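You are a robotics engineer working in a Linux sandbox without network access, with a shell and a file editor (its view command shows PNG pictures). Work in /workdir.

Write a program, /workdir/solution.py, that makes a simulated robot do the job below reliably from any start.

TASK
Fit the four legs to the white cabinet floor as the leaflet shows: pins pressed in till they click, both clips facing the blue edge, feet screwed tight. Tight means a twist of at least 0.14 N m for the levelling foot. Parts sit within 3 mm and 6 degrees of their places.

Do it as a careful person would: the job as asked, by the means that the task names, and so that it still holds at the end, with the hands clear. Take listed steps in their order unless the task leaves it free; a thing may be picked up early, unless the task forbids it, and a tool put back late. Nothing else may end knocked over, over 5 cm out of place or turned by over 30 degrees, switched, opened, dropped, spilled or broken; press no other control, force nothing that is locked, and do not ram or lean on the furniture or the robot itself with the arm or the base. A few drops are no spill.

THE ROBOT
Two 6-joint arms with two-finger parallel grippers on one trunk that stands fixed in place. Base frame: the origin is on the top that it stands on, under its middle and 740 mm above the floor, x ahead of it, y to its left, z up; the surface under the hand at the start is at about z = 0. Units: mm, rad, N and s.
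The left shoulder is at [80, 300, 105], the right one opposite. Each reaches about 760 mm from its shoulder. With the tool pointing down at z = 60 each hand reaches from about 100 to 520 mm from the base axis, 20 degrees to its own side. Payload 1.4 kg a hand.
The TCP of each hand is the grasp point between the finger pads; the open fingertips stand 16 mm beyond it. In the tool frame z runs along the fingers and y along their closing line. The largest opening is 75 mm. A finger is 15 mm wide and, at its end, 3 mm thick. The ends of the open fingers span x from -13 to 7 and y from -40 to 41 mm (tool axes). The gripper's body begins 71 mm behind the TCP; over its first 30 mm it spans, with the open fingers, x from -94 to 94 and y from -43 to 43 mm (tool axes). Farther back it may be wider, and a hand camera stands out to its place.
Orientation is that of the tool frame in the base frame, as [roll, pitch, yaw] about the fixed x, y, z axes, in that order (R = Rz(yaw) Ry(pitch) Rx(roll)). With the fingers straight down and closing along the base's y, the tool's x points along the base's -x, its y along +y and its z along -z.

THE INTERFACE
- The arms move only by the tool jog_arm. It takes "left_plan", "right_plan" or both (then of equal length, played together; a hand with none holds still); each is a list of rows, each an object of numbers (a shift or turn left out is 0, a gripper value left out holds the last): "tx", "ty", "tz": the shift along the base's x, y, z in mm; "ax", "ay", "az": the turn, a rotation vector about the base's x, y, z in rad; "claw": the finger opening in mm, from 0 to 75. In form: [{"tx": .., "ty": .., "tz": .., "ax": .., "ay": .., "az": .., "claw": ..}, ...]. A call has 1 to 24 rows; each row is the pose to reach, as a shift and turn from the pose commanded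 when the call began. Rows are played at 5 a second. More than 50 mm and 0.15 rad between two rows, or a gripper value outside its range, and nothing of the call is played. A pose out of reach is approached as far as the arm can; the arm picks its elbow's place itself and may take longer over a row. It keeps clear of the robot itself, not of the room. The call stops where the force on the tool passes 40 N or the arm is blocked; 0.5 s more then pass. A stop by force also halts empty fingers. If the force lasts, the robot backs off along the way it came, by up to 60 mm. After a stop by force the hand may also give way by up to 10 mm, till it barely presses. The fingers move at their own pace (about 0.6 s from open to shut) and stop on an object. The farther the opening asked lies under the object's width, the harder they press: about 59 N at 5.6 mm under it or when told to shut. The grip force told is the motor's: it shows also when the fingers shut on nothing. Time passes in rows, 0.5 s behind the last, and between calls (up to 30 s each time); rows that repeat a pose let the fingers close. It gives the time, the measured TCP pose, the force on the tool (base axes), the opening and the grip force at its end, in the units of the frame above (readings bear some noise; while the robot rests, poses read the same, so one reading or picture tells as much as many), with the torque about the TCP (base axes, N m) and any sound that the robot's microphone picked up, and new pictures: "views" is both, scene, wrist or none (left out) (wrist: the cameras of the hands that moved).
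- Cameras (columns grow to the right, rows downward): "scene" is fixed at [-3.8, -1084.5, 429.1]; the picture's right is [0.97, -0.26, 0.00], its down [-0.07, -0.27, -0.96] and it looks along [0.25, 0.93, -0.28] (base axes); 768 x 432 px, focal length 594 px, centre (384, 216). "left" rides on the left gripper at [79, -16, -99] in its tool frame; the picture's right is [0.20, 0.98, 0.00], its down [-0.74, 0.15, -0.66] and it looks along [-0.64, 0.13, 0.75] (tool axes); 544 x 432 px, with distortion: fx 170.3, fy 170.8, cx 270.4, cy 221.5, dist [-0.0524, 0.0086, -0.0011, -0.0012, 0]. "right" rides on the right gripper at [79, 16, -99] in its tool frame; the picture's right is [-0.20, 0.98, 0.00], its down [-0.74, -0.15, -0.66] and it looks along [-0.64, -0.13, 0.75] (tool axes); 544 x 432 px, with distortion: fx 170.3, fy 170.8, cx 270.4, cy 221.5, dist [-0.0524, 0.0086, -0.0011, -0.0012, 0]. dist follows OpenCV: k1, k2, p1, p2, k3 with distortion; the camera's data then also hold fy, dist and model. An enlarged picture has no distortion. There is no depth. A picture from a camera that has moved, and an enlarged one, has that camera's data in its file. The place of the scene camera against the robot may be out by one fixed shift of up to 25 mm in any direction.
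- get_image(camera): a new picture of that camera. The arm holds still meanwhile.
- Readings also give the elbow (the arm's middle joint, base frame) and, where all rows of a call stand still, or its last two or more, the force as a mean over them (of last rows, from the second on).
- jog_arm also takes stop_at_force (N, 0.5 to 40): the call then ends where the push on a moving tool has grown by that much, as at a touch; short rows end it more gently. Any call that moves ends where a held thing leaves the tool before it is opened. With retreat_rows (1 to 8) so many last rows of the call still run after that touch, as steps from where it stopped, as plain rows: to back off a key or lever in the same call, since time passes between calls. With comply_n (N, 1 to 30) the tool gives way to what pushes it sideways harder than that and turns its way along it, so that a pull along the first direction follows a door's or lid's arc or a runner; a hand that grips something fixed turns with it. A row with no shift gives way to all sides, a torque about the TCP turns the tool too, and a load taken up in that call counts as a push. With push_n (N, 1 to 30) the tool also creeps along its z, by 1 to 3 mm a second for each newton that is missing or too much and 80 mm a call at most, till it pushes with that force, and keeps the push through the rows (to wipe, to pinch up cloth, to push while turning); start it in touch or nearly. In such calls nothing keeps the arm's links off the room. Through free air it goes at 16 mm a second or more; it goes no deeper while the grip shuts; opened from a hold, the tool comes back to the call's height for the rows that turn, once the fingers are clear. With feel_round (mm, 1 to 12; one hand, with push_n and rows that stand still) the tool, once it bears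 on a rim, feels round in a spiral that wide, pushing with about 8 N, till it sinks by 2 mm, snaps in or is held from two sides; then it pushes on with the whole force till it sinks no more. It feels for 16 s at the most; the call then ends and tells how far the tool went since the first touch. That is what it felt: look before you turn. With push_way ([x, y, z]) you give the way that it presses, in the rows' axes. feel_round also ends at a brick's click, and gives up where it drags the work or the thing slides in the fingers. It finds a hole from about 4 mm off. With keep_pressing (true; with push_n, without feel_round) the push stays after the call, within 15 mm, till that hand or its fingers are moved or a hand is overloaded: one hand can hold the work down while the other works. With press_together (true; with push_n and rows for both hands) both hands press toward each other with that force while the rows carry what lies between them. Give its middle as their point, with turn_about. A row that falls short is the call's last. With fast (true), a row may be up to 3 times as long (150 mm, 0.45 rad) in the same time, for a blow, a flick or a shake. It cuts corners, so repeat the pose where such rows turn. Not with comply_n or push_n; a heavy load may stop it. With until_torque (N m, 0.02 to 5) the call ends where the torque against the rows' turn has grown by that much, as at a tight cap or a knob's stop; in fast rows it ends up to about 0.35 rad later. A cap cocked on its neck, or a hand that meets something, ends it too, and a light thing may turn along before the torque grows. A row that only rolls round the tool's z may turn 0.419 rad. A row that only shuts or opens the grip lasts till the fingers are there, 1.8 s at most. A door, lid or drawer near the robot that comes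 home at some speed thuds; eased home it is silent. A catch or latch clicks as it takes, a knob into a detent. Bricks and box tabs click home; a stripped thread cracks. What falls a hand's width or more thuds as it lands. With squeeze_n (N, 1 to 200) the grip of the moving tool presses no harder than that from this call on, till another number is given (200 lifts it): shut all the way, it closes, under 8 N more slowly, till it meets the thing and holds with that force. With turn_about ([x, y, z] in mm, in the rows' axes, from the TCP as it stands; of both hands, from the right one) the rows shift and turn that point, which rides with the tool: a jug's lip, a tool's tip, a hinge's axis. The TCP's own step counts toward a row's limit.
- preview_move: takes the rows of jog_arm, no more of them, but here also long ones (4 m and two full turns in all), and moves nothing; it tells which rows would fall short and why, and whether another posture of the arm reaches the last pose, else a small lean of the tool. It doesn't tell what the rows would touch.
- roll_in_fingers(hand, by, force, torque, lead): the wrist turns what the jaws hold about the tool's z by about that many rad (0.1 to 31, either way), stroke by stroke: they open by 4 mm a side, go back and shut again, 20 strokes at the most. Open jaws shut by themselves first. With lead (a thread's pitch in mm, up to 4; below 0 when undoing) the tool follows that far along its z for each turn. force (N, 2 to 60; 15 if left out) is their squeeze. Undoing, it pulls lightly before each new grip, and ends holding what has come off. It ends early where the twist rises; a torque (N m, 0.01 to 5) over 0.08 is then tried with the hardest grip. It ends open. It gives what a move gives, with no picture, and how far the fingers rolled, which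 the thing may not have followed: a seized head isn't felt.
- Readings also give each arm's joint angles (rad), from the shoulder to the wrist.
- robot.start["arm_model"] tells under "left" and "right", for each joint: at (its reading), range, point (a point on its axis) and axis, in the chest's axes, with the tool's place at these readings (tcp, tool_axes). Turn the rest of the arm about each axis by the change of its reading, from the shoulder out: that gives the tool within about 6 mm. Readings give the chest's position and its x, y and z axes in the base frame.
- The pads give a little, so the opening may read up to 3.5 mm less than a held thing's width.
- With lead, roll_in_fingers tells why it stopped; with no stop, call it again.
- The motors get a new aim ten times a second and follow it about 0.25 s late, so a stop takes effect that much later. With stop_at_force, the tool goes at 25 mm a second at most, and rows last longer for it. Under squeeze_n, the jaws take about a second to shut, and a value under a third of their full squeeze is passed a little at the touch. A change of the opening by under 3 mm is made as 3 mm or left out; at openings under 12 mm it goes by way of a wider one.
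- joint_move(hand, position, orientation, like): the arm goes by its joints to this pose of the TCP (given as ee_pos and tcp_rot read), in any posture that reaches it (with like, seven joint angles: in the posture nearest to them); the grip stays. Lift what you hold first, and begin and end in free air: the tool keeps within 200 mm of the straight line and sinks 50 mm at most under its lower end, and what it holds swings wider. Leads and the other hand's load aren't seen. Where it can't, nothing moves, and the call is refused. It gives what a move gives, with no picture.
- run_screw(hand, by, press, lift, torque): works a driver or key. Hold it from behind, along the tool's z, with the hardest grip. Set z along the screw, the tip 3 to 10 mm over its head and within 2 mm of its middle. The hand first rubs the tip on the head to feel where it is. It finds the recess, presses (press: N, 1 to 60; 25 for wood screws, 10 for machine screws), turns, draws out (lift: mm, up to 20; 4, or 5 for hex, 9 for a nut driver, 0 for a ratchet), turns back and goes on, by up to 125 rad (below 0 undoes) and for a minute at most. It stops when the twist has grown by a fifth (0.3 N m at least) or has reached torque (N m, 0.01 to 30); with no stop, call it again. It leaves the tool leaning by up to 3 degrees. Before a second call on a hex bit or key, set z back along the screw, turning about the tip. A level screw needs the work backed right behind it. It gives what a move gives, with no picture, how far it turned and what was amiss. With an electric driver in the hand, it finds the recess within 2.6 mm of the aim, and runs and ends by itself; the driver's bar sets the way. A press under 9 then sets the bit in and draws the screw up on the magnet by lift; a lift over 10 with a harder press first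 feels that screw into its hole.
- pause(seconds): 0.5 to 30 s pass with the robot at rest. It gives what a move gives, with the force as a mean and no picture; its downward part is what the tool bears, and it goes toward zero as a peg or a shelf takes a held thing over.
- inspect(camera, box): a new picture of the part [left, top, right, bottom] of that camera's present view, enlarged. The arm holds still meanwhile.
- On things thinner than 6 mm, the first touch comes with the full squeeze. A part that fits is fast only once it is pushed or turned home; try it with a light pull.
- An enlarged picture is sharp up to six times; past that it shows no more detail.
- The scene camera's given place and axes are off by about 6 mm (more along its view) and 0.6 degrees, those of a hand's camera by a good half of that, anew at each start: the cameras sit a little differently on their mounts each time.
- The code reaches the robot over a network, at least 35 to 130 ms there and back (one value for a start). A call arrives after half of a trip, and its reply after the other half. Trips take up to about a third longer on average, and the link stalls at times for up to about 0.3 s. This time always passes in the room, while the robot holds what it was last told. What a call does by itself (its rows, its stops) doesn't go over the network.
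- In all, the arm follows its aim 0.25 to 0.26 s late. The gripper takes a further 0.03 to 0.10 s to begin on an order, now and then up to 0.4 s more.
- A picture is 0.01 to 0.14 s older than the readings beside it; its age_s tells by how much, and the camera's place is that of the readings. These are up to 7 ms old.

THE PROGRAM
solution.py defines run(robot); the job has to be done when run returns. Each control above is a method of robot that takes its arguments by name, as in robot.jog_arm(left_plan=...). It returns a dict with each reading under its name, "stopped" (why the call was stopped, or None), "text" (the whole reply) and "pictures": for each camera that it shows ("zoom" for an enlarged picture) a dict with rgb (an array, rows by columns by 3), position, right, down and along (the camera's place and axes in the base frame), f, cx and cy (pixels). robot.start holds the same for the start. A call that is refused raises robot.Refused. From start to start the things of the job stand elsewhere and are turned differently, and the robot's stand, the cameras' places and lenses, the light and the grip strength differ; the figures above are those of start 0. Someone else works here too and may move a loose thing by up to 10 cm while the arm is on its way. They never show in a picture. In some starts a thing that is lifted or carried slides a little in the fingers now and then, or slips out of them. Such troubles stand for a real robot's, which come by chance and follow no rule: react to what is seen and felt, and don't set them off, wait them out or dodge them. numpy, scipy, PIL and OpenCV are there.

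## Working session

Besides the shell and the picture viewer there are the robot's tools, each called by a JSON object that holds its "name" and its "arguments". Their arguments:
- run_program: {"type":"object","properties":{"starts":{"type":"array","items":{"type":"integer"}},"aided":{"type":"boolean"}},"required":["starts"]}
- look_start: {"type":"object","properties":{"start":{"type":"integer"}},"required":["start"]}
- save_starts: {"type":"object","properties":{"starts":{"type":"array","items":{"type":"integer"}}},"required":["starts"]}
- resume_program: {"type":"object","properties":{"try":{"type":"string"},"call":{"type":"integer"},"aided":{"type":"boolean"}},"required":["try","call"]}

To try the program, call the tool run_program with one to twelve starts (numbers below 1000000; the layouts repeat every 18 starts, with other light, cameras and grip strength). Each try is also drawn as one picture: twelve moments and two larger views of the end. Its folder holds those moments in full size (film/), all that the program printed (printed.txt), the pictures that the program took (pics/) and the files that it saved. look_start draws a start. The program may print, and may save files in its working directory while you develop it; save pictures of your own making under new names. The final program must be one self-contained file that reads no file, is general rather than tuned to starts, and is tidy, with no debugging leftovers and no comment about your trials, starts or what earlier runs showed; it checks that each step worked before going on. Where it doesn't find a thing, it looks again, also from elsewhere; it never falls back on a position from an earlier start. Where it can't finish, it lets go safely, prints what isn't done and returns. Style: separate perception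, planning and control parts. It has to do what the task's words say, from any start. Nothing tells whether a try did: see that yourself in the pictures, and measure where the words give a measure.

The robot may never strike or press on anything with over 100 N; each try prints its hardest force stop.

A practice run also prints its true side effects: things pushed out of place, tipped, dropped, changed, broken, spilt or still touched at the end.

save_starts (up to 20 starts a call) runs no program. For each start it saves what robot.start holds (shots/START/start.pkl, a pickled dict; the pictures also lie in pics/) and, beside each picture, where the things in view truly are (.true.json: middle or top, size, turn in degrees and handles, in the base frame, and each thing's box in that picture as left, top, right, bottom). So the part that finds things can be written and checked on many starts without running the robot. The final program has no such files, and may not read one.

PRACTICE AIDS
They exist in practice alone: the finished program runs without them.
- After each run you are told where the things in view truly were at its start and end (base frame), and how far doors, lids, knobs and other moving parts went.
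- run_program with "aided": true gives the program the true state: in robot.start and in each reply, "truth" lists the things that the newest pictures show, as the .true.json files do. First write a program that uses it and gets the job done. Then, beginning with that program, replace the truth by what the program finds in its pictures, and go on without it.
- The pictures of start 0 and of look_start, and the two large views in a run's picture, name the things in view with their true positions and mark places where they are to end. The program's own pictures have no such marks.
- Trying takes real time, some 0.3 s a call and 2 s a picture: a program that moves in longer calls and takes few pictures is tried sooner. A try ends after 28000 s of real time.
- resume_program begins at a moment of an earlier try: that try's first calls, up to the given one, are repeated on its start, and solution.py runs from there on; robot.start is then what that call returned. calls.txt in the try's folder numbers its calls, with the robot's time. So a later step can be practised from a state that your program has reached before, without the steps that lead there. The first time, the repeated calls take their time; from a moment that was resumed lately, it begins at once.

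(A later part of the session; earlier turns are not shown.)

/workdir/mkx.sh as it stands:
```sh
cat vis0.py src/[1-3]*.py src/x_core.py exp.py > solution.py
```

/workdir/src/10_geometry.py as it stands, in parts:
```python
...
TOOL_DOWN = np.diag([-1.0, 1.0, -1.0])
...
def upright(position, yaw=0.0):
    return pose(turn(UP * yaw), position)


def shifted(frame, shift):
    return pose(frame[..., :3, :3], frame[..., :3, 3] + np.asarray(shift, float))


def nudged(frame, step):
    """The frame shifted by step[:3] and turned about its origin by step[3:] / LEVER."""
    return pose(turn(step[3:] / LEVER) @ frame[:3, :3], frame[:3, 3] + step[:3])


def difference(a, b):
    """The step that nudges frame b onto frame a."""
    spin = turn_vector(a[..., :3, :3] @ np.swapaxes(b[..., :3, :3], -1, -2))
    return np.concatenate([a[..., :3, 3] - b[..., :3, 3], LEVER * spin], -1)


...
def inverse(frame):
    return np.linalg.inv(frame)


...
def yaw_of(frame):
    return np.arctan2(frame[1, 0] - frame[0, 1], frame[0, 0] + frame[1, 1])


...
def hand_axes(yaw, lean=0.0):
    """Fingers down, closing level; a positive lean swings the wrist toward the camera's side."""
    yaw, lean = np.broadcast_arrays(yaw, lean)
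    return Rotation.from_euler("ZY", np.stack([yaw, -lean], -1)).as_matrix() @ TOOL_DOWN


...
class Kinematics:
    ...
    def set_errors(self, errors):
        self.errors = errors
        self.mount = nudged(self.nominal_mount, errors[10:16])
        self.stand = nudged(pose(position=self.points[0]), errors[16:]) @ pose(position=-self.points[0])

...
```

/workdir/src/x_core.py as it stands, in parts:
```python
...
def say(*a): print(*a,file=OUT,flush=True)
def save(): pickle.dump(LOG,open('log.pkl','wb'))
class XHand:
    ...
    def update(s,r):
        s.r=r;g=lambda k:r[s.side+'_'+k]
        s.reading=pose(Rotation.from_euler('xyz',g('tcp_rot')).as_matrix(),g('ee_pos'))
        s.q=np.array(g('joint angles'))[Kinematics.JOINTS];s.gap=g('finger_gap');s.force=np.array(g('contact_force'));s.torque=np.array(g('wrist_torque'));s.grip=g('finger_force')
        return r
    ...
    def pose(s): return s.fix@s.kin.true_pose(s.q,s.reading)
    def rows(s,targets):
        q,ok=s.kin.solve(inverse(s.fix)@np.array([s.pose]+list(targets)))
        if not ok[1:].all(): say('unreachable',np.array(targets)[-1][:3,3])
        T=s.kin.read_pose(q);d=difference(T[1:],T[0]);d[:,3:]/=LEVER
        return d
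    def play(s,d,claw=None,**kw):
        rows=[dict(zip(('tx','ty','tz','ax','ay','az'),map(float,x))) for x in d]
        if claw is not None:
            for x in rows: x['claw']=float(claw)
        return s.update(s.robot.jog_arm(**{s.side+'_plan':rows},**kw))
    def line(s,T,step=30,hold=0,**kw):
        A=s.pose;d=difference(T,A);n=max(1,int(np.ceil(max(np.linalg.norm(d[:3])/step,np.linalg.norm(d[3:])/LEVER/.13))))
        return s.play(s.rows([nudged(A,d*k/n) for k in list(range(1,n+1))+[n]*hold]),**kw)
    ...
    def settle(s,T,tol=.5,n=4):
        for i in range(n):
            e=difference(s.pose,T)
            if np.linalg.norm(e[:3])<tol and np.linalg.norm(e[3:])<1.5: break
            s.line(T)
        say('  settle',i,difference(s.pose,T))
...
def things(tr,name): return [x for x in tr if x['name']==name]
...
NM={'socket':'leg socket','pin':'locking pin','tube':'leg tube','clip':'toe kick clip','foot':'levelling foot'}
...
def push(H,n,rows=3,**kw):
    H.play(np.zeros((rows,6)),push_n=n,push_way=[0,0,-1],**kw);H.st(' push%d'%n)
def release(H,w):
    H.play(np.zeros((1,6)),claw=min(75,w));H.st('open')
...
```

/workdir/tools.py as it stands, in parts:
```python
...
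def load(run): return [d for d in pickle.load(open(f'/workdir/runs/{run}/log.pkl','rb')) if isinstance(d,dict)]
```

View /workdir/pics/a.png

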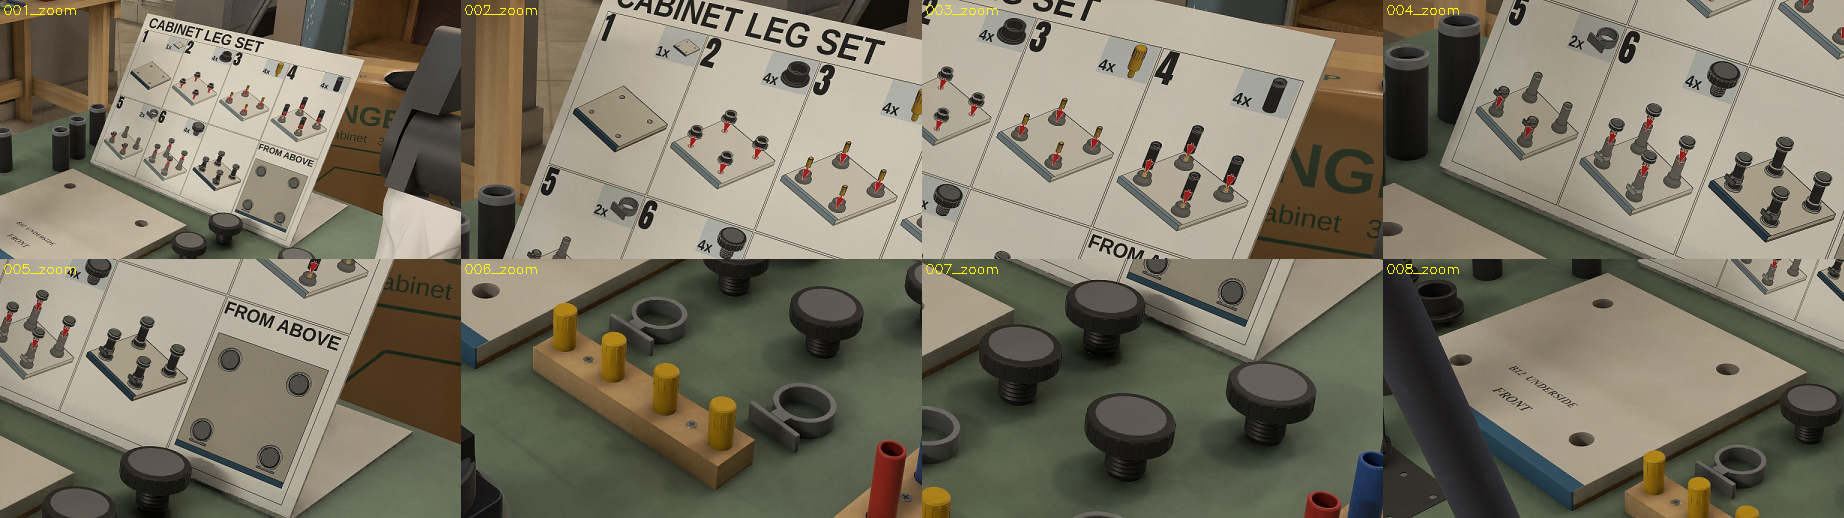

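```bash
cd /workdir
cat > exp_head.py <<'E'
def resume(robot):
    st=pickle.load(open('/workdir/runs/011_start10/state.pkl','rb'));s0=pickle.load(open('/workdir/shots/10/start.pkl','rb'));st.update(pickle.load(open('/workdir/runs/014_start10/state.pkl','rb')))
    robot.start=s0;H=XHand(robot,'left');H.kin.set_errors(st['errors']);H.update(robot.pause(seconds=.5));return H,st
def watch(H,h,tag=''):
    tr=H.robot.inspect(camera='scene',box=[0,0,768,432])['truth']
    def g(k):
        x=min(things(tr,NM[k]),key=lambda x:np.linalg.norm(np.array(x['centre'][:2])-h[:2]));return f"{k} {x['yaw']:.0f}"+(f" z{x['foot_top_z']} c{x['centre'][2]} t{x['tilt']}" if k in('foot','tube') else '')
    say(tag,'yaw %.0f'%np.degrees(yaw_of(H.pose@pose(TOOL_DOWN))),'p',H.pose[:3,3],'F',H.force,'Tz',H.torque[2],*[g(k) for k in ('foot','tube','socket','clip')],'board',things(tr,'cabinet floor')[0]['yaw'],H.r.get('heard') or '',H.r['stopped'] or '')
def twist(H,axis,deg,dz=0,**kw):
    n=int(np.ceil(abs(deg)/7));A=H.pose;c=pose(position=axis)
    return H.play(H.rows([shifted(c@upright([0,0,0],np.radians(deg*k/n))@inverse(c)@A,[0,0,dz*k/n]) for k in range(1,n+1)]),**kw)
E
cat exp_head.py > exp.py; cat >> exp.py <<'E'
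def run(robot):
    H,st=resume(robot);G=st['G'];h=(H.pose@G)[:3,3]
    try:
        watch(H,h)
        for i in range(6): twist(H,h,-14);watch(H,h)
        for n in (3,15,25):
            push(H,1,5);release(H,62);twist(H,h,90);twist(H,h,90);T=upright(h,0)@inverse(G);H.settle(pose(hand_axes(np.radians(115)),[*h[:2],125]),.5,3);H.play(np.zeros((1,6)),claw=0);push(H,n,5);watch(H,h,'grip')
            for i in range(6): twist(H,h,-30);watch(H,h)
    finally: save()
E
sh mkx.sh
```

```text
(no output)
```

{"name": "resume_program", "arguments": {"try": "014_start10", "call": 150, "aided": true}}

```text
start 10: the program ran to its end; ended at 225 s after 80 calls; force stops 0; side effects: leg foot0 is still touched; picture: runs/015_start10/film.png
truly, at the start (base frame, mm): cabinet floor middle [300.0, 365.0, 9.0], turned -86.0 degrees; leg socket middle [100.0, 457.0, 18.0], turned -73.0 degrees; leg tube middle [370.0, 541.0, 40.0], turned -92.0 degrees; toe kick clip middle [264.0, 143.0, 7.0], turned -88.0 degrees; leg socket middle [118.0, 608.0, 18.0], turned -86.0 degrees; leg tube middle [385.0, 632.0, 40.0], turned -101.0 degrees; toe kick clip middle [259.0, 52.0, 7.0], turned -93.0 degrees; leg socket middle [205.0, 565.0, 18.0], turned -105.0 degrees; leg tube middle [429.0, 556.0, 40.0], turned -71.0 degrees; leg socket middle [283.0, 557.0, 18.0], turned -81.0 degrees; leg tube middle [445.0, 639.0, 40.0], turned -89.0 degrees; locking pin middle [195.0, 184.0, 27.0], turned -90.0 degrees; levelling foot middle [342.0, 160.0, 19.0], turned -101.0 degrees; locking pin middle [195.0, 138.0, 27.0], turned -90.0 degrees; levelling foot middle [351.0, 65.0, 19.0], turned -102.0 degrees; locking pin middle [195.0, 92.0, 27.0], turned -90.0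 degrees
truly, at the end (base frame, mm): cabinet floor middle [301.0, 366.0, 9.0], turned -86.0 degrees; leg socket middle [100.0, 457.0, 18.0], turned -73.0 degrees; leg tube middle [210.0, 445.0, 63.0], turned 72.0 degrees; toe kick clip middle [205.0, 446.0, 49.0], turned -103.0 degrees; leg socket middle [118.0, 608.0, 18.0], turned -86.0 degrees; leg tube middle [385.0, 632.0, 40.0], turned -101.0 degrees; leg socket middle [211.0, 445.0, 25.0], turned -159.0 degrees; leg tube middle [429.0, 556.0, 40.0], turned -71.0 degrees; leg socket middle [283.0, 557.0, 18.0], turned -81.0 degrees; leg tube middle [445.0, 639.0, 40.0], turned -89.0 degrees; levelling foot middle [209.0, 445.0, 104.0], turned 38.0 degrees; locking pin middle [195.0, 138.0, 27.0], turned -90.0 degrees; levelling foot middle [351.0, 65.0, 19.0], turned -102.0 degrees; locking pin middle [195.0, 92.0, 27.0], turned -90.0 degrees; levelling foot middle [420.0, 157.0, 19.0], turned -118.0 degrees; locking pin middle [195.0, 46.0, 27.0], turned -90.0 degrees
```

```bash
cd /workdir; cut -c1-230 runs/015_start10/out.txt
```

```text
 yaw 20 p [212.18 445.14 125.32] F [1.4 1.8 6.6] Tz -0.01 foot -61 z[88.0, 127.0] c107.0 t0 tube -92 z[23.0, 103.0] c63.0 t0 socket -143 clip -86 board -86.0  
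 yaw 7 p [211.08 444.9  125.27] F [-0.6 -2.5  3. ] Tz 0.1 foot -74 z[88.0, 127.0] c107.0 t0 tube -99 z[23.0, 103.0] c63.0 t0 socket -144 clip -88 board -86.0  
 yaw -8 p [211.93 444.94 125.34] F [2.3 1.4 6.4] Tz 0.09 foot -88 z[88.0, 127.0] c107.0 t0 tube -108 z[23.0, 103.0] c63.0 t0 socket -145 clip -89 board -86.0  
 yaw -21 p [211.7  445.94 125.38] F [ 0.5 -0.5  4.9] Tz 0.06 foot -102 z[88.0, 127.0] c107.0 t0 tube -116 z[23.0, 103.0] c63.0 t0 socket -146 clip -89 board -86.0  
 yaw -36 p [211.37 445.08 125.05] F [-0.9 -0.3  1.8] Tz 0.05 foot -116 z[88.0, 126.0] c107.0 t0 tube -122 z[23.0, 103.0] c63.0 t0 socket -146 clip -89 board -86.0  
 yaw -49 p [210.96 445.5  124.9 ] F [3.  0.7 5.6] Tz 0.09 foot -130 z[88.0, 126.0] c107.0 t0 tube -126 z[23.0, 103.0] c63.0 t0 socket -146 clip -89 board -86.0  
 yaw -64 p [211.17 445.53 124.79] F [0.6 0.5 5.1] Tz 0.04 foot -144 z[88.0, 126.0] c107.0 t0 tube -127 z[23.0, 103.0] c63.0 t0 socket -146 clip -89 board -86.0  
 push1 t 154.8 p [211.09 445.71 124.88] tilt [  0.84  -0.28 -63.84] F [-0.2 -1.1  5. ] T [-0.17  0.01  0.06] gap 48.3 55.9 {}
open t 155.8 p [212.62 446.02 121.47] tilt [  0.3   -0.02 -64.07] F [0.8 0.2 0.9] T [ 0.03  0.02 -0.04] gap 62.6 0.0 {}
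  settle 2 [-0.24 -0.26 -0.07 -0.8   0.67  0.07]
 push3 t 167.4 p [211.02 444.41 124.72] tilt [  0.04   0.35 114.73] F [0.5 1.1 3.2] T [ 0.    0.07 -0.05] gap 48.3 56.2 {}
grip yaw 115 p [211.02 444.41 124.72] F [0.5 1.1 3.2] Tz -0.05 foot -144 z[88.0, 126.0] c107.0 t0 tube -127 z[23.0, 103.0] c63.0 t0 socket -146 clip -89 board -86.0  
 yaw 86 p [210.14 443.72 124.5 ] F [-0.3 -0.3  3.9] Tz 0.06 foot -173 z[87.0, 127.0] c107.0 t1 tube -155 z[23.0, 104.0] c63.0 t1 socket -148 clip -92 board -86.0  
 yaw 56 p [209.24 444.37 124.47] F [ 0.3 -0.8  2.1] Tz 0.04 foot 157 z[87.0, 127.0] c107.0 t1 tube -179 z[23.0, 104.0] c63.0 t1 socket -148 clip -92 board -86.0  
 yaw 26 p [209.76 446.04 124.33] F [-0.9 -2.   0.9] Tz 0.09 foot 127 z[87.0, 127.0] c107.0 t1 tube 164 z[23.0, 104.0] c63.0 t1 socket -154 clip -97 board -86.0  
 yaw -4 p [210.39 447.39 124.3 ] F [3.1 0.8 3.5] Tz 0.07 foot 97 z[87.0, 127.0] c107.0 t1 tube 134 z[23.0, 104.0] c63.0 t1 socket -155 clip -98 board -86.0  
 yaw -34 p [211.32 448.15 124.06] F [-0.6 -1.4  2.3] Tz 0.08 foot 67 z[87.0, 127.0] c107.0 t1 tube 105 z[23.0, 104.0] c63.0 t1 socket -155 clip -98 board -86.0  
 yaw -64 p [212.92 447.31 124.29] F [0.7 0.8 4.3] Tz 0.05 foot 37 z[87.0, 127.0] c107.0 t1 tube 78 z[23.0, 104.0] c63.0 t1 socket -158 clip -101 board -86.0  
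 push1 t 178.8 p [212.71 447.11 124.16] tilt [  0.43   0.52 -64.5 ] F [-1.   0.5  3.9] T [-0.11  0.01  0.04] gap 48.3 55.7 {}
open t 179.6 p [213.12 447.16 123.21] tilt [  0.09   0.42 -64.78] F [0.8 0.1 1.1] T [-0.02  0.06  0.01] gap 62.2 0.0 {}
  settle 2 [-0.06  0.02  0.55  0.84 -0.95  0.04]
 push15 t 191.3 p [210.07 444.4  124.76] tilt [ -0.23  -1.31 114.99] F [ 0.4  0.  14.4] T [-0.09  0.29 -0.02] gap 47.9 55.8 {}
grip yaw 115 p [210.07 444.4  124.76] F [ 0.4  0.  14.4] Tz -0.02 foot 37 z[87.0, 126.0] c107.0 t1 tube 78 z[23.0, 103.0] c63.0 t1 socket -158 clip -101 board -86.0  
 yaw 86 p [209.14 444.43 124.19] F [-2.1  0.5 13.8] Tz 0.08 foot 8 z[87.0, 126.0] c107.0 t1 tube 76 z[23.0, 104.0] c63.0 t1 socket -158 clip -101 board -86.0  
 yaw 56 p [208.14 444.75 123.87] F [-1.4 -2.  11.2] Tz 0.08 foot -22 z[86.0, 126.0] c106.0 t1 tube 75 z[23.0, 104.0] c63.0 t1 socket -158 clip -101 board -86.0  
 yaw 26 p [208.52 446.16 123.51] F [ 1.6  0.7 13.1] Tz 0.05 foot -52 z[86.0, 126.0] c106.0 t1 tube 75 z[23.0, 103.0] c63.0 t1 socket -158 clip -101 board -86.0  
 yaw -4 p [209.23 447.11 123.37] F [ 3.2 -0.3 12.4] Tz 0.11 foot -82 z[86.0, 125.0] c106.0 t1 tube 74 z[23.0, 103.0] c63.0 t1 socket -158 clip -101 board -86.0  
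 yaw -34 p [209.02 447.51 122.91] F [ 0.6 -3.4 11.6] Tz 0.08 foot -112 z[86.0, 125.0] c106.0 t1 tube 74 z[23.0, 103.0] c63.0 t1 socket -158 clip -102 board -86.0  
 yaw -64 p [210.56 447.99 122.64] F [-0.7 -2.  13.8] Tz 0.03 foot -142 z[86.0, 125.0] c105.0 t1 tube 73 z[23.0, 103.0] c63.0 t1 socket -158 clip -102 board -86.0  
 push1 t 202.9 p [210.75 448.09 122.94] tilt [ -0.19  -0.04 -64.23] F [-2.  -1.8  4.6] T [-0.15  0.06  0.07] gap 47.9 55.6 {}
open t 203.9 p [213.9  450.24 119.64] tilt [ -0.87   0.24 -64.23] F [ 1.8 -0.5  2. ] T [-0.03  0.07  0.02] gap 61.9 0.0 {}
  settle 2 [ 0.16  0.33  0.    0.52 -0.63  0.84]
 push25 t 215.5 p [210.28 442.98 123.66] tilt [ -0.06  -1.78 115.37] F [-0.9  2.1 20.1] T [-0.2   0.47 -0.02] gap 47.9 55.7 {}
grip yaw 115 p [210.28 442.98 123.66] F [-0.9  2.1 20.1] Tz -0.02 foot -142 z[85.0, 125.0] c105.0 t1 tube 74 z[23.0, 104.0] c63.0 t1 socket -158 clip -102 board -86.0  
 yaw 86 p [209.54 443.14 123.09] F [-1.8  2.2 21.3] Tz -0.04 foot -171 z[85.0, 125.0] c105.0 t2 tube 73 z[23.0, 104.0] c63.0 t2 socket -159 clip -102 board -86.0  
 yaw 56 p [209.03 443.51 122.69] F [-1.2 -0.3 18.7] Tz 0.02 foot 159 z[85.0, 125.0] c105.0 t2 tube 72 z[23.0, 104.0] c63.0 t2 socket -159 clip -103 board -86.0  
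 yaw 26 p [208.99 444.15 122.29] F [ 0.6 -0.2 18.2] Tz -0.03 foot 129 z[85.0, 125.0] c105.0 t2 tube 72 z[23.0, 104.0] c63.0 t2 socket -159 clip -103 board -86.0  
 yaw -4 p [208.16 445.   121.91] F [ 0.7 -1.  19.8] Tz 0.1 foot 99 z[84.0, 125.0] c104.0 t2 tube 72 z[23.0, 104.0] c63.0 t2 socket -159 clip -103 board -86.0  
 yaw -34 p [208.28 445.83 120.92] F [-1.4 -4.2 18.7] Tz 0.08 foot 69 z[84.0, 124.0] c104.0 t2 tube 72 z[23.0, 104.0] c63.0 t1 socket -159 clip -103 board -86.0  
 yaw -64 p [208.35 446.55 120.83] F [ 0.3 -3.5 20.5] Tz 0.07 foot 38 z[84.0, 124.0] c104.0 t1 tube 72 z[23.0, 104.0] c63.0 t1 socket -159 clip -103 board -86.0  
```

```bash
cd /workdir
tail -1 runs/015_start10/calls.txt; cat exp_head.py > exp.py; cat >> exp.py <<'E'
def run(robot):
    H,st=resume(robot);G=st['G'];h=np.array([211.9,444.9,0])
    def at(yaw,z): return pose(hand_axes(np.radians(yaw)),[h[0],h[1],z])
    try:
        for n in range(8):
            z=H.pose[2,3]
            push(H,1,6);release(H,62);twist(H,h,90,1);twist(H,h,90);H.settle(at(115,z+.5),.5,3);H.play(np.zeros((1,6)),claw=0);push(H,25,8);watch(H,h,'grip')
            for i in range(1,5):
                y0=np.degrees(yaw_of(H.pose@pose(TOOL_DOWN)));A=H.pose;T=at(115-45*i,A[2,3]-.4);d=difference(T,A)
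                H.play(H.rows([nudged(A,d*k/7) for k in range(1,8)]));tz=[H.torque[2]]+[robot.pause(seconds=.5)['left_wrist_torque'][2] for _ in range(3)]
                watch(H,h,str(tz))
    finally: save()
E
sh mkx.sh
```

```text
230 225.4 s inspect
```

{"name": "resume_program", "arguments": {"try": "015_start10", "call": 230, "aided": true}}

```text
start 10: the program ran to its end; ended at 514 s after 239 calls; force stops 0; side effects: leg foot0 is still touched; picture: runs/016_start10/film.png
truly, at the start (base frame, mm): cabinet floor middle [300.0, 365.0, 9.0], turned -86.0 degrees; leg socket middle [100.0, 457.0, 18.0], turned -73.0 degrees; leg tube middle [370.0, 541.0, 40.0], turned -92.0 degrees; toe kick clip middle [264.0, 143.0, 7.0], turned -88.0 degrees; leg socket middle [118.0, 608.0, 18.0], turned -86.0 degrees; leg tube middle [385.0, 632.0, 40.0], turned -101.0 degrees; toe kick clip middle [259.0, 52.0, 7.0], turned -93.0 degrees; leg socket middle [205.0, 565.0, 18.0], turned -105.0 degrees; leg tube middle [429.0, 556.0, 40.0], turned -71.0 degrees; leg socket middle [283.0, 557.0, 18.0], turned -81.0 degrees; leg tube middle [445.0, 639.0, 40.0], turned -89.0 degrees; locking pin middle [195.0, 184.0, 27.0], turned -90.0 degrees; levelling foot middle [342.0, 160.0, 19.0], turned -101.0 degrees; locking pin middle [195.0, 138.0, 27.0], turned -90.0 degrees; levelling foot middle [351.0, 65.0, 19.0], turned -102.0 degrees; locking pin middle [195.0, 92.0, 27.0], turned -90.0 degrees
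truly, at the end (base frame, mm): cabinet floor middle [301.0, 366.0, 9.0], turned -86.0 degrees; leg socket middle [100.0, 457.0, 18.0], turned -73.0 degrees; leg tube middle [211.0, 446.0, 63.0], turned -8.0 degrees; toe kick clip middle [216.0, 443.0, 49.0], turned 69.0 degrees; leg socket middle [118.0, 608.0, 18.0], turned -86.0 degrees; leg tube middle [385.0, 632.0, 40.0], turned -101.0 degrees; toe kick clip middle [259.0, 52.0, 7.0], turned -93.0 degrees; leg socket middle [211.0, 445.0, 25.0], turned 14.0 degrees; leg tube middle [429.0, 556.0, 40.0], turned -71.0 degrees; leg socket middle [283.0, 557.0, 18.0], turned -81.0 degrees; leg tube middle [445.0, 639.0, 40.0], turned -89.0 degrees; levelling foot middle [211.0, 446.0, 98.0], turned 33.0 degrees; locking pin middle [195.0, 138.0, 27.0], turned -90.0 degrees; levelling foot middle [351.0, 65.0, 19.0], turned -102.0 degrees; locking pin middle [195.0, 92.0, 27.0], turned -90.0 degrees; levelling foot middle [420.0, 157.0, 19.0], turned -118.0 degrees
```

```bash
cd /workdir; grep yaw runs/016_start10/out.txt | sed 's/ board -86.0//; s/z\[23.0, 10..0\] c63.0//' | cut -c1-230 
```

```text
grip yaw 115 p [210.37 442.98 119.84] F [-2.9  1.1 24.9] Tz -0.05 foot 38 z[84.0, 124.0] c104.0 t2 tube 73  t1 socket -159 clip -103  
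[np.float64(0.06), 0.03, -0.02, 0.03] yaw 70 p [212.08 443.86 118.95] F [-2.7  0.5 24.3] Tz 0.06 foot -6 z[84.0, 123.0] c103.0 t1 tube 72  t1 socket -159 clip -103  
[np.float64(0.06), 0.05, 0.05, 0.02] yaw 25 p [212.54 444.01 118.89] F [-0.3 -0.3 20.9] Tz 0.06 foot -51 z[83.0, 123.0] c103.0 t1 tube 71  t1 socket -159 clip -103  
[np.float64(0.09), 0.06, 0.09, 0.1] yaw -20 p [211.14 444.63 118.53] F [ 1.8 -3.  21.9] Tz 0.09 foot -97 z[83.0, 122.0] c103.0 t1 tube 71  t1 socket -160 clip -104  
[np.float64(0.09), 0.06, 0.07, 0.06] yaw -65 p [211.02 444.84 116.43] F [-0.5 -2.8 23.8] Tz 0.09 foot -142 z[82.0, 122.0] c102.0 t1 tube 71  t1 socket -160 clip -104  
grip yaw 115 p [210.55 443.71 114.75] F [-1.1  1.4 24.2] Tz -0.06 foot -142 z[82.0, 122.0] c102.0 t1 tube 71  t1 socket -160 clip -104  
[np.float64(0.06), 0.07, 0.04, 0.03] yaw 70 p [211.87 444.42 113.98] F [-2.1  1.1 21.8] Tz 0.06 foot 173 z[82.0, 122.0] c102.0 t1 tube 70  t1 socket -160 clip -104  
[np.float64(0.07), 0.04, 0.01, 0.07] yaw 25 p [212.01 443.89 113.83] F [-1.2  0.7 23. ] Tz 0.07 foot 128 z[82.0, 121.0] c102.0 t1 tube 69  t1 socket -160 clip -104  
[np.float64(0.1), 0.07, 0.06, 0.05] yaw -20 p [211.6  443.91 113.1 ] F [ 1.1 -2.3 23.5] Tz 0.1 foot 82 z[81.0, 121.0] c101.0 t2 tube 69  t1 socket -160 clip -104  
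[np.float64(0.07), 0.05, 0.03, 0.04] yaw -65 p [210.06 445.05 111.38] F [-0.5 -4.1 23.2] Tz 0.07 foot 37 z[81.0, 121.0] c101.0 t1 tube 68  t1 socket -160 clip -104  
grip yaw 115 p [209.72 442.49 110.33] F [-1.7  2.2 24.1] Tz -0.04 foot 38 z[81.0, 121.0] c101.0 t2 tube 69  t2 socket -160 clip -104  
[np.float64(0.06), 0.05, 0.01, 0.0] yaw 71 p [210.98 443.6  109.86] F [-2.   0.1 22.6] Tz 0.06 foot -7 z[81.0, 120.0] c100.0 t1 tube 67  t1 socket -160 clip -105  
[np.float64(0.02), -0.02, 0.01, 0.02] yaw 25 p [211.53 444.66 109.39] F [ 0.  -1.3 21.6] Tz 0.02 foot -52 z[81.0, 119.0] c100.0 t0 tube 67  t0 socket -160 clip -105  
[np.float64(0.06), 0.08, 0.06, 0.04] yaw -20 p [211.17 445.36 108.98] F [ 0.  -1.6 23.6] Tz 0.06 foot -97 z[80.0, 119.0] c100.0 t0 tube 66  t0 socket -161 clip -105  
[np.float64(0.1), 0.03, 0.06, 0.03] yaw -65 p [211.35 446.02 106.95] F [ 1.9 -3.7 23.7] Tz 0.1 foot -143 z[80.0, 119.0] c99.0 t0 tube 65  t0 socket -161 clip -105  
grip yaw 115 p [210.62 443.6  106.54] F [-1.9  1.  23.9] Tz -0.01 foot -143 z[79.0, 119.0] c99.0 t1 tube 65  t1 socket -161 clip -104  
[np.float64(0.08), 0.04, 0.03, 0.02] yaw 70 p [211.22 443.91 105.8 ] F [-2.6  1.2 21.9] Tz 0.08 foot 172 z[79.0, 119.0] c99.0 t1 tube 64  t1 socket -161 clip -105  
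[np.float64(0.08), 0.04, 0.03, 0.05] yaw 25 p [211.5  444.83 105.38] F [ 0.8  0.  22.3] Tz 0.08 foot 127 z[79.0, 118.0] c99.0 t0 tube 63  t0 socket -161 clip -105  
[np.float64(0.11), 0.1, 0.1, 0.08] yaw -19 p [211.54 445.54 104.69] F [ 1.4 -2.  23.5] Tz 0.11 foot 83 z[79.0, 118.0] c98.0 t1 tube 39  t1 socket -163 clip -107  
[np.float64(0.12), 0.08, 0.1, 0.05] yaw -66 p [211.24 446.02 103.25] F [ 0.4 -3.  22.5] Tz 0.12 foot 36 z[79.0, 118.0] c98.0 t0 tube -6  t0 socket -174 clip -118  
grip yaw 115 p [210.1  443.28 103.19] F [-1.9  1.7 24.2] Tz -0.07 foot 36 z[78.0, 119.0] c99.0 t2 tube -7  t2 socket -174 clip -118  
[np.float64(0.21), 0.11, 0.06, 0.04] yaw 71 p [212.23 443.78 102.72] F [-3.4  0.4 20.9] Tz 0.21 foot -8 z[79.0, 118.0] c98.0 t0 tube -50  t0 socket 177 clip -128  
[np.float64(0.15), 0.09, 0.06, 0.1] yaw 25 p [211.86 444.38 102.43] F [ 1.4  0.3 23.4] Tz 0.15 foot -54 z[79.0, 118.0] c98.0 t1 tube -97  t1 socket 176 clip -128  
[np.float64(0.17), 0.09, 0.08, 0.07] yaw -20 p [211.7  445.23 102.5 ] F [ 0.6 -2.7 24. ] Tz 0.17 foot -99 z[79.0, 118.0] c99.0 t1 tube -142  t1 socket 164 clip -140  
[np.float64(0.1), 0.11, 0.08, 0.07] yaw -66 p [210.75 446.34 100.51] F [ 0.6 -3.6 22.9] Tz 0.1 foot -145 z[79.0, 118.0] c98.0 t1 tube 173  t1 socket 143 clip -161  
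grip yaw 115 p [211.28 444.05  99.73] F [-2.8  1.  23.3] Tz -0.07 foot -145 z[78.0, 119.0] c99.0 t2 tube 172  t2 socket 143 clip -161  
[np.float64(0.1), 0.06, 0.07, 0.04] yaw 71 p [211.73 442.98  99.72] F [-0.9  2.1 23.6] Tz 0.1 foot 171 z[79.0, 118.0] c98.0 t1 tube 129  t1 socket 126 clip -177  
[np.float64(0.15), 0.08, 0.07, 0.1] yaw 25 p [212.26 444.8   99.5 ] F [ 0.  -0.2 21. ] Tz 0.15 foot 125 z[79.0, 118.0] c98.0 t1 tube 83  t1 socket 122 clip 179  
[np.float64(0.14), 0.06, 0.12, 0.12] yaw -19 p [210.95 445.22  99.19] F [ 0.2 -2.9 24.3] Tz 0.14 foot 81 z[79.0, 118.0] c98.0 t1 tube 39  t1 socket 108 clip 165  
[np.float64(0.17), 0.11, 0.07, 0.02] yaw -65 p [209.74 445.63  96.54] F [ 0.7 -4.  24.7] Tz 0.17 foot 34 z[79.0, 118.0] c98.0 t1 tube -8  t1 socket 92 clip 148  
grip yaw 115 p [210.16 444.1   95.83] F [-2.4  1.7 24.3] Tz -0.06 foot 34 z[79.0, 119.0] c99.0 t2 tube -8  t2 socket 92 clip 148  
[np.float64(0.14), 0.1, 0.07, 0.07] yaw 71 p [212.11 443.99  95.45] F [-2.9  1.  20. ] Tz 0.14 foot -10 z[79.0, 118.0] c98.0 t1 tube -52  t1 socket 79 clip 135  
[np.float64(0.12), 0.07, 0.07, 0.05] yaw 25 p [212.67 445.04  95.03] F [ 1.   0.5 24. ] Tz 0.12 foot -56 z[79.0, 118.0] c98.0 t1 tube -98  t1 socket 75 clip 131  
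[np.float64(0.19), 0.11, 0.05, 0.04] yaw -20 p [211.73 445.21  95.17] F [ 2.2 -2.  22.2] Tz 0.19 foot -101 z[79.0, 118.0] c98.0 t1 tube -143  t1 socket 59 clip 115  
[np.float64(0.23), 0.08, 0.11, 0.09] yaw -65 p [210.92 445.94  93.33] F [ 1.9 -3.9 23.9] Tz 0.23 foot -147 z[79.0, 118.0] c98.0 t1 tube 172  t1 socket 57 clip 113  
grip yaw 115 p [210.52 444.01  92.33] F [-1.4  3.  23.2] Tz 0.01 foot -147 z[79.0, 118.0] c98.0 t1 tube 171  t1 socket 57 clip 113  
[np.float64(0.16), 0.1, 0.04, 0.03] yaw 71 p [211.32 443.19  91.82] F [ 0.   1.1 22.7] Tz 0.16 foot 170 z[79.0, 118.0] c98.0 t1 tube 128  t1 socket 46 clip 102  
[np.float64(0.08), 0.01, 0.09, 0.07] yaw 25 p [211.7  444.62  91.82] F [ 1.3 -0.1 22.1] Tz 0.08 foot 123 z[79.0, 118.0] c98.0 t1 tube 82  t1 socket 36 clip 91  
[np.float64(0.08), 0.08, 0.07, 0.07] yaw -20 p [211.03 445.38  91.41] F [ 0.5 -2.1 23.9] Tz 0.08 foot 78 z[79.0, 118.0] c98.0 t1 tube 37  t1 socket 25 clip 80  
[np.float64(0.1), 0.05, 0.12, 0.04] yaw -65 p [211.26 446.98  89.57] F [-0.8 -3.3 21. ] Tz 0.1 foot 33 z[79.0, 118.0] c98.0 t0 tube -8  t0 socket 14 clip 69  
```

```bash
cd /workdir
tail -1 runs/016_start10/calls.txt; cat exp_head.py > exp.py; cat >> exp.py <<'E'
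def run(robot):
    H,st=resume(robot);h=np.array([211.9,444.9,0])
    def at(yaw,z): return pose(hand_axes(np.radians(yaw)),[h[0],h[1],z])
    def yaw(): return np.degrees(yaw_of(H.pose@pose(TOOL_DOWN)))
    try:
        for n,side in ((25,0),(30,0),(25,4),(25,8),(12,8)):
            push(H,1,6);release(H,62);H.line(at(yaw(),118));twist(H,h,(110-yaw())/2);twist(H,h,110-yaw());H.settle(at(110,117),.5,3);H.play(np.zeros((1,6)),claw=0);push(H,n,8)
            if n==30: H.play(np.array([[0,0,-8,0,0,0]]))
            if side: H.play(np.array([[side*.7,side*.7,0,0,0,0]]))
            watch(H,h,f'grip {n} {side}')
            for u in (.06,.1,.14,.18,.24,.3):
                twist(H,H.pose[:3,3],-25,until_torque=u);s=H.r['stopped'];H.r['stopped']=s and s[:90];watch(H,h,f'  u {u}')
                if not s: break
                twist(H,H.pose[:3,3],2)
    finally: save()
E
sh mkx.sh
```

```text
469 513.8 s inspect
```

{"name": "resume_program", "arguments": {"try": "016_start10", "call": 469, "aided": true}}

```text
start 10: the program ran to its end; ended at 600 s after 84 calls; force stops 0; side effects: leg foot0 is still touched; picture: runs/017_start10/film.png
truly, at the start (base frame, mm): cabinet floor middle [300.0, 365.0, 9.0], turned -86.0 degrees; leg socket middle [100.0, 457.0, 18.0], turned -73.0 degrees; leg tube middle [370.0, 541.0, 40.0], turned -92.0 degrees; toe kick clip middle [264.0, 143.0, 7.0], turned -88.0 degrees; leg socket middle [118.0, 608.0, 18.0], turned -86.0 degrees; leg tube middle [385.0, 632.0, 40.0], turned -101.0 degrees; toe kick clip middle [259.0, 52.0, 7.0], turned -93.0 degrees; leg socket middle [205.0, 565.0, 18.0], turned -105.0 degrees; leg tube middle [429.0, 556.0, 40.0], turned -71.0 degrees; leg socket middle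 [283.0, 557.0, 18.0], turned -81.0 degrees; leg tube middle [445.0, 639.0, 40.0], turned -89.0 degrees; locking pin middle [195.0, 184.0, 27.0], turned -90.0 degrees; levelling foot middle [342.0, 160.0, 19.0], turned -101.0 degrees; locking pin middle [195.0, 138.0, 27.0], turned -90.0 degrees; levelling foot middle [351.0, 65.0, 19.0], turned -102.0 degrees; locking pin middle [195.0, 92.0, 27.0], turned -90.0 degrees
truly, at the end (base frame, mm): cabinet floor middle [301.0, 366.0, 9.0], turned -86.0 degrees; leg socket middle [100.0, 457.0, 18.0], turned -73.0 degrees; leg tube middle [210.0, 443.0, 63.0], turned -156.0 degrees; toe kick clip middle [215.0, 441.0, 49.0], turned 55.0 degrees; leg socket middle [118.0, 608.0, 18.0], turned -86.0 degrees; leg tube middle [385.0, 632.0, 40.0], turned -101.0 degrees; toe kick clip middle [259.0, 52.0, 7.0], turned -93.0 degrees; leg socket middle [211.0, 444.0, 25.0], turned -1.0 degrees; leg tube middle [429.0, 556.0, 40.0], turned -71.0 degrees; leg socket middle [283.0, 557.0, 18.0], turned -81.0 degrees; leg tube middle [445.0, 639.0, 40.0], turned -89.0 degrees; levelling foot middle [210.0, 443.0, 99.0], turned -116.0 degrees; locking pin middle [195.0, 138.0, 27.0], turned -90.0 degrees; levelling foot middle [351.0, 65.0, 19.0], turned -102.0 degrees; locking pin middle [195.0, 92.0, 27.0], turned -90.0 degrees; levelling foot middle [420.0, 157.0, 19.0], turned -118.0 degrees
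```

```bash
cd /workdir; grep yaw runs/017_start10/out.txt | sed 's/ board -86.0//; s/z\[23.0, 10..0\] c63.0//' | cut -c1-260 
```

```text
grip 25 0 yaw 110 p [210.09 441.81 114.79] F [-2.3  0.8 23.5] Tz -0.03 foot 33 z[78.0, 119.0] c99.0 t2 tube -8  t2 socket 14 clip 70  
  u 0.06 yaw 105 p [210.36 441.27 117.68] F [ 0.4 -1.5  0.3] Tz 0.05 foot 28 z[79.0, 119.0] c99.0 t2 tube -14 z[23.0, 104.0] c64.0 t2 socket 12 clip 69  stopped in row 3 (left hand): the torque grew by the amount asked; the commanded pose is n
  u 0.1 yaw 82 p [209.66 441.58 116.64] F [ 0.6 -0.2  2.5] Tz 0.05 foot 5 z[79.0, 119.0] c99.0 t2 tube -36  t2 socket 11 clip 68  
grip 30 0 yaw 110 p [208.52 440.71 111.39] F [-2.9  2.9 32.8] Tz 0.0 foot 5 z[78.0, 120.0] c99.0 t3 tube -37  t3 socket 11 clip 68  
  u 0.06 yaw 109 p [209.13 441.76 117.56] F [-0.3  0.3  0.2] Tz -0.01 foot 4 z[79.0, 121.0] c100.0 t3 tube -36 z[24.0, 105.0] c64.0 t3 socket 11 clip 68  stopped in row 2 (left hand): the torque grew by the amount asked; the commanded pose is n
  u 0.1 yaw 87 p [208.75 442.15 116.59] F [-2.2 -0.5  4.2] Tz 0.05 foot -19 z[78.0, 120.0] c99.0 t3 tube -59 z[23.0, 104.0] c64.0 t3 socket 6 clip 63  
grip 25 4 yaw 110 p [209.92 442.83 114.88] F [-1.9 -0.5 21.7] Tz 0.0 foot -19 z[78.0, 119.0] c99.0 t2 tube -59  t2 socket 6 clip 62  
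  u 0.06 yaw 107 p [210.66 443.34 118.59] F [0.6 0.9 0.1] Tz -0.02 foot -22 z[80.0, 120.0] c100.0 t2 tube -62 z[24.0, 105.0] c64.0 t2 socket 6 clip 62  stopped in row 3 (left hand): the torque grew by the amount asked; the commanded pose is n
  u 0.1 yaw 85 p [210.23 443.74 117.77] F [-0.1 -0.1  2.9] Tz 0.04 foot -44 z[78.0, 119.0] c99.0 t2 tube -84  t2 socket 2 clip 58  
grip 25 8 yaw 110 p [211.13 444.42 114.32] F [-3.6 -0.3 21.7] Tz -0.02 foot -45 z[79.0, 118.0] c99.0 t1 tube -85  t1 socket 2 clip 58  
  u 0.06 yaw 106 p [211.37 444.11 118.41] F [0.2 1.5 1.5] Tz -0.04 foot -49 z[80.0, 119.0] c100.0 t1 tube -89 z[24.0, 104.0] c64.0 t1 socket 1 clip 57  stopped in row 3 (left hand): the torque grew by the amount asked; the commanded pose is n
  u 0.1 yaw 83 p [211.35 444.79 117.2 ] F [-0.9  0.1  3.3] Tz 0.06 foot -72 z[79.0, 118.0] c99.0 t1 tube -112  t1 socket 1 clip 57  
grip 12 8 yaw 110 p [212.22 445.23 116.6 ] F [-2.1 -1.5 14.3] Tz -0.03 foot -72 z[79.0, 118.0] c98.0 t0 tube -112  t0 socket 1 clip 57  
  u 0.06 yaw 88 p [212.23 444.94 119.29] F [0.5 1.  0.6] Tz -0.02 foot -94 z[80.0, 119.0] c100.0 t0 tube -134 z[24.0, 104.0] c64.0 t0 socket 1 clip 57  stopped in row 4 (left hand): the torque grew by the amount asked; the commanded pose is n
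  u 0.1 yaw 66 p [211.57 444.48 117.53] F [-1.2  0.4  1. ] Tz 0.05 foot -116 z[79.0, 118.0] c99.0 t1 tube -156  t1 socket -1 clip 55  
```

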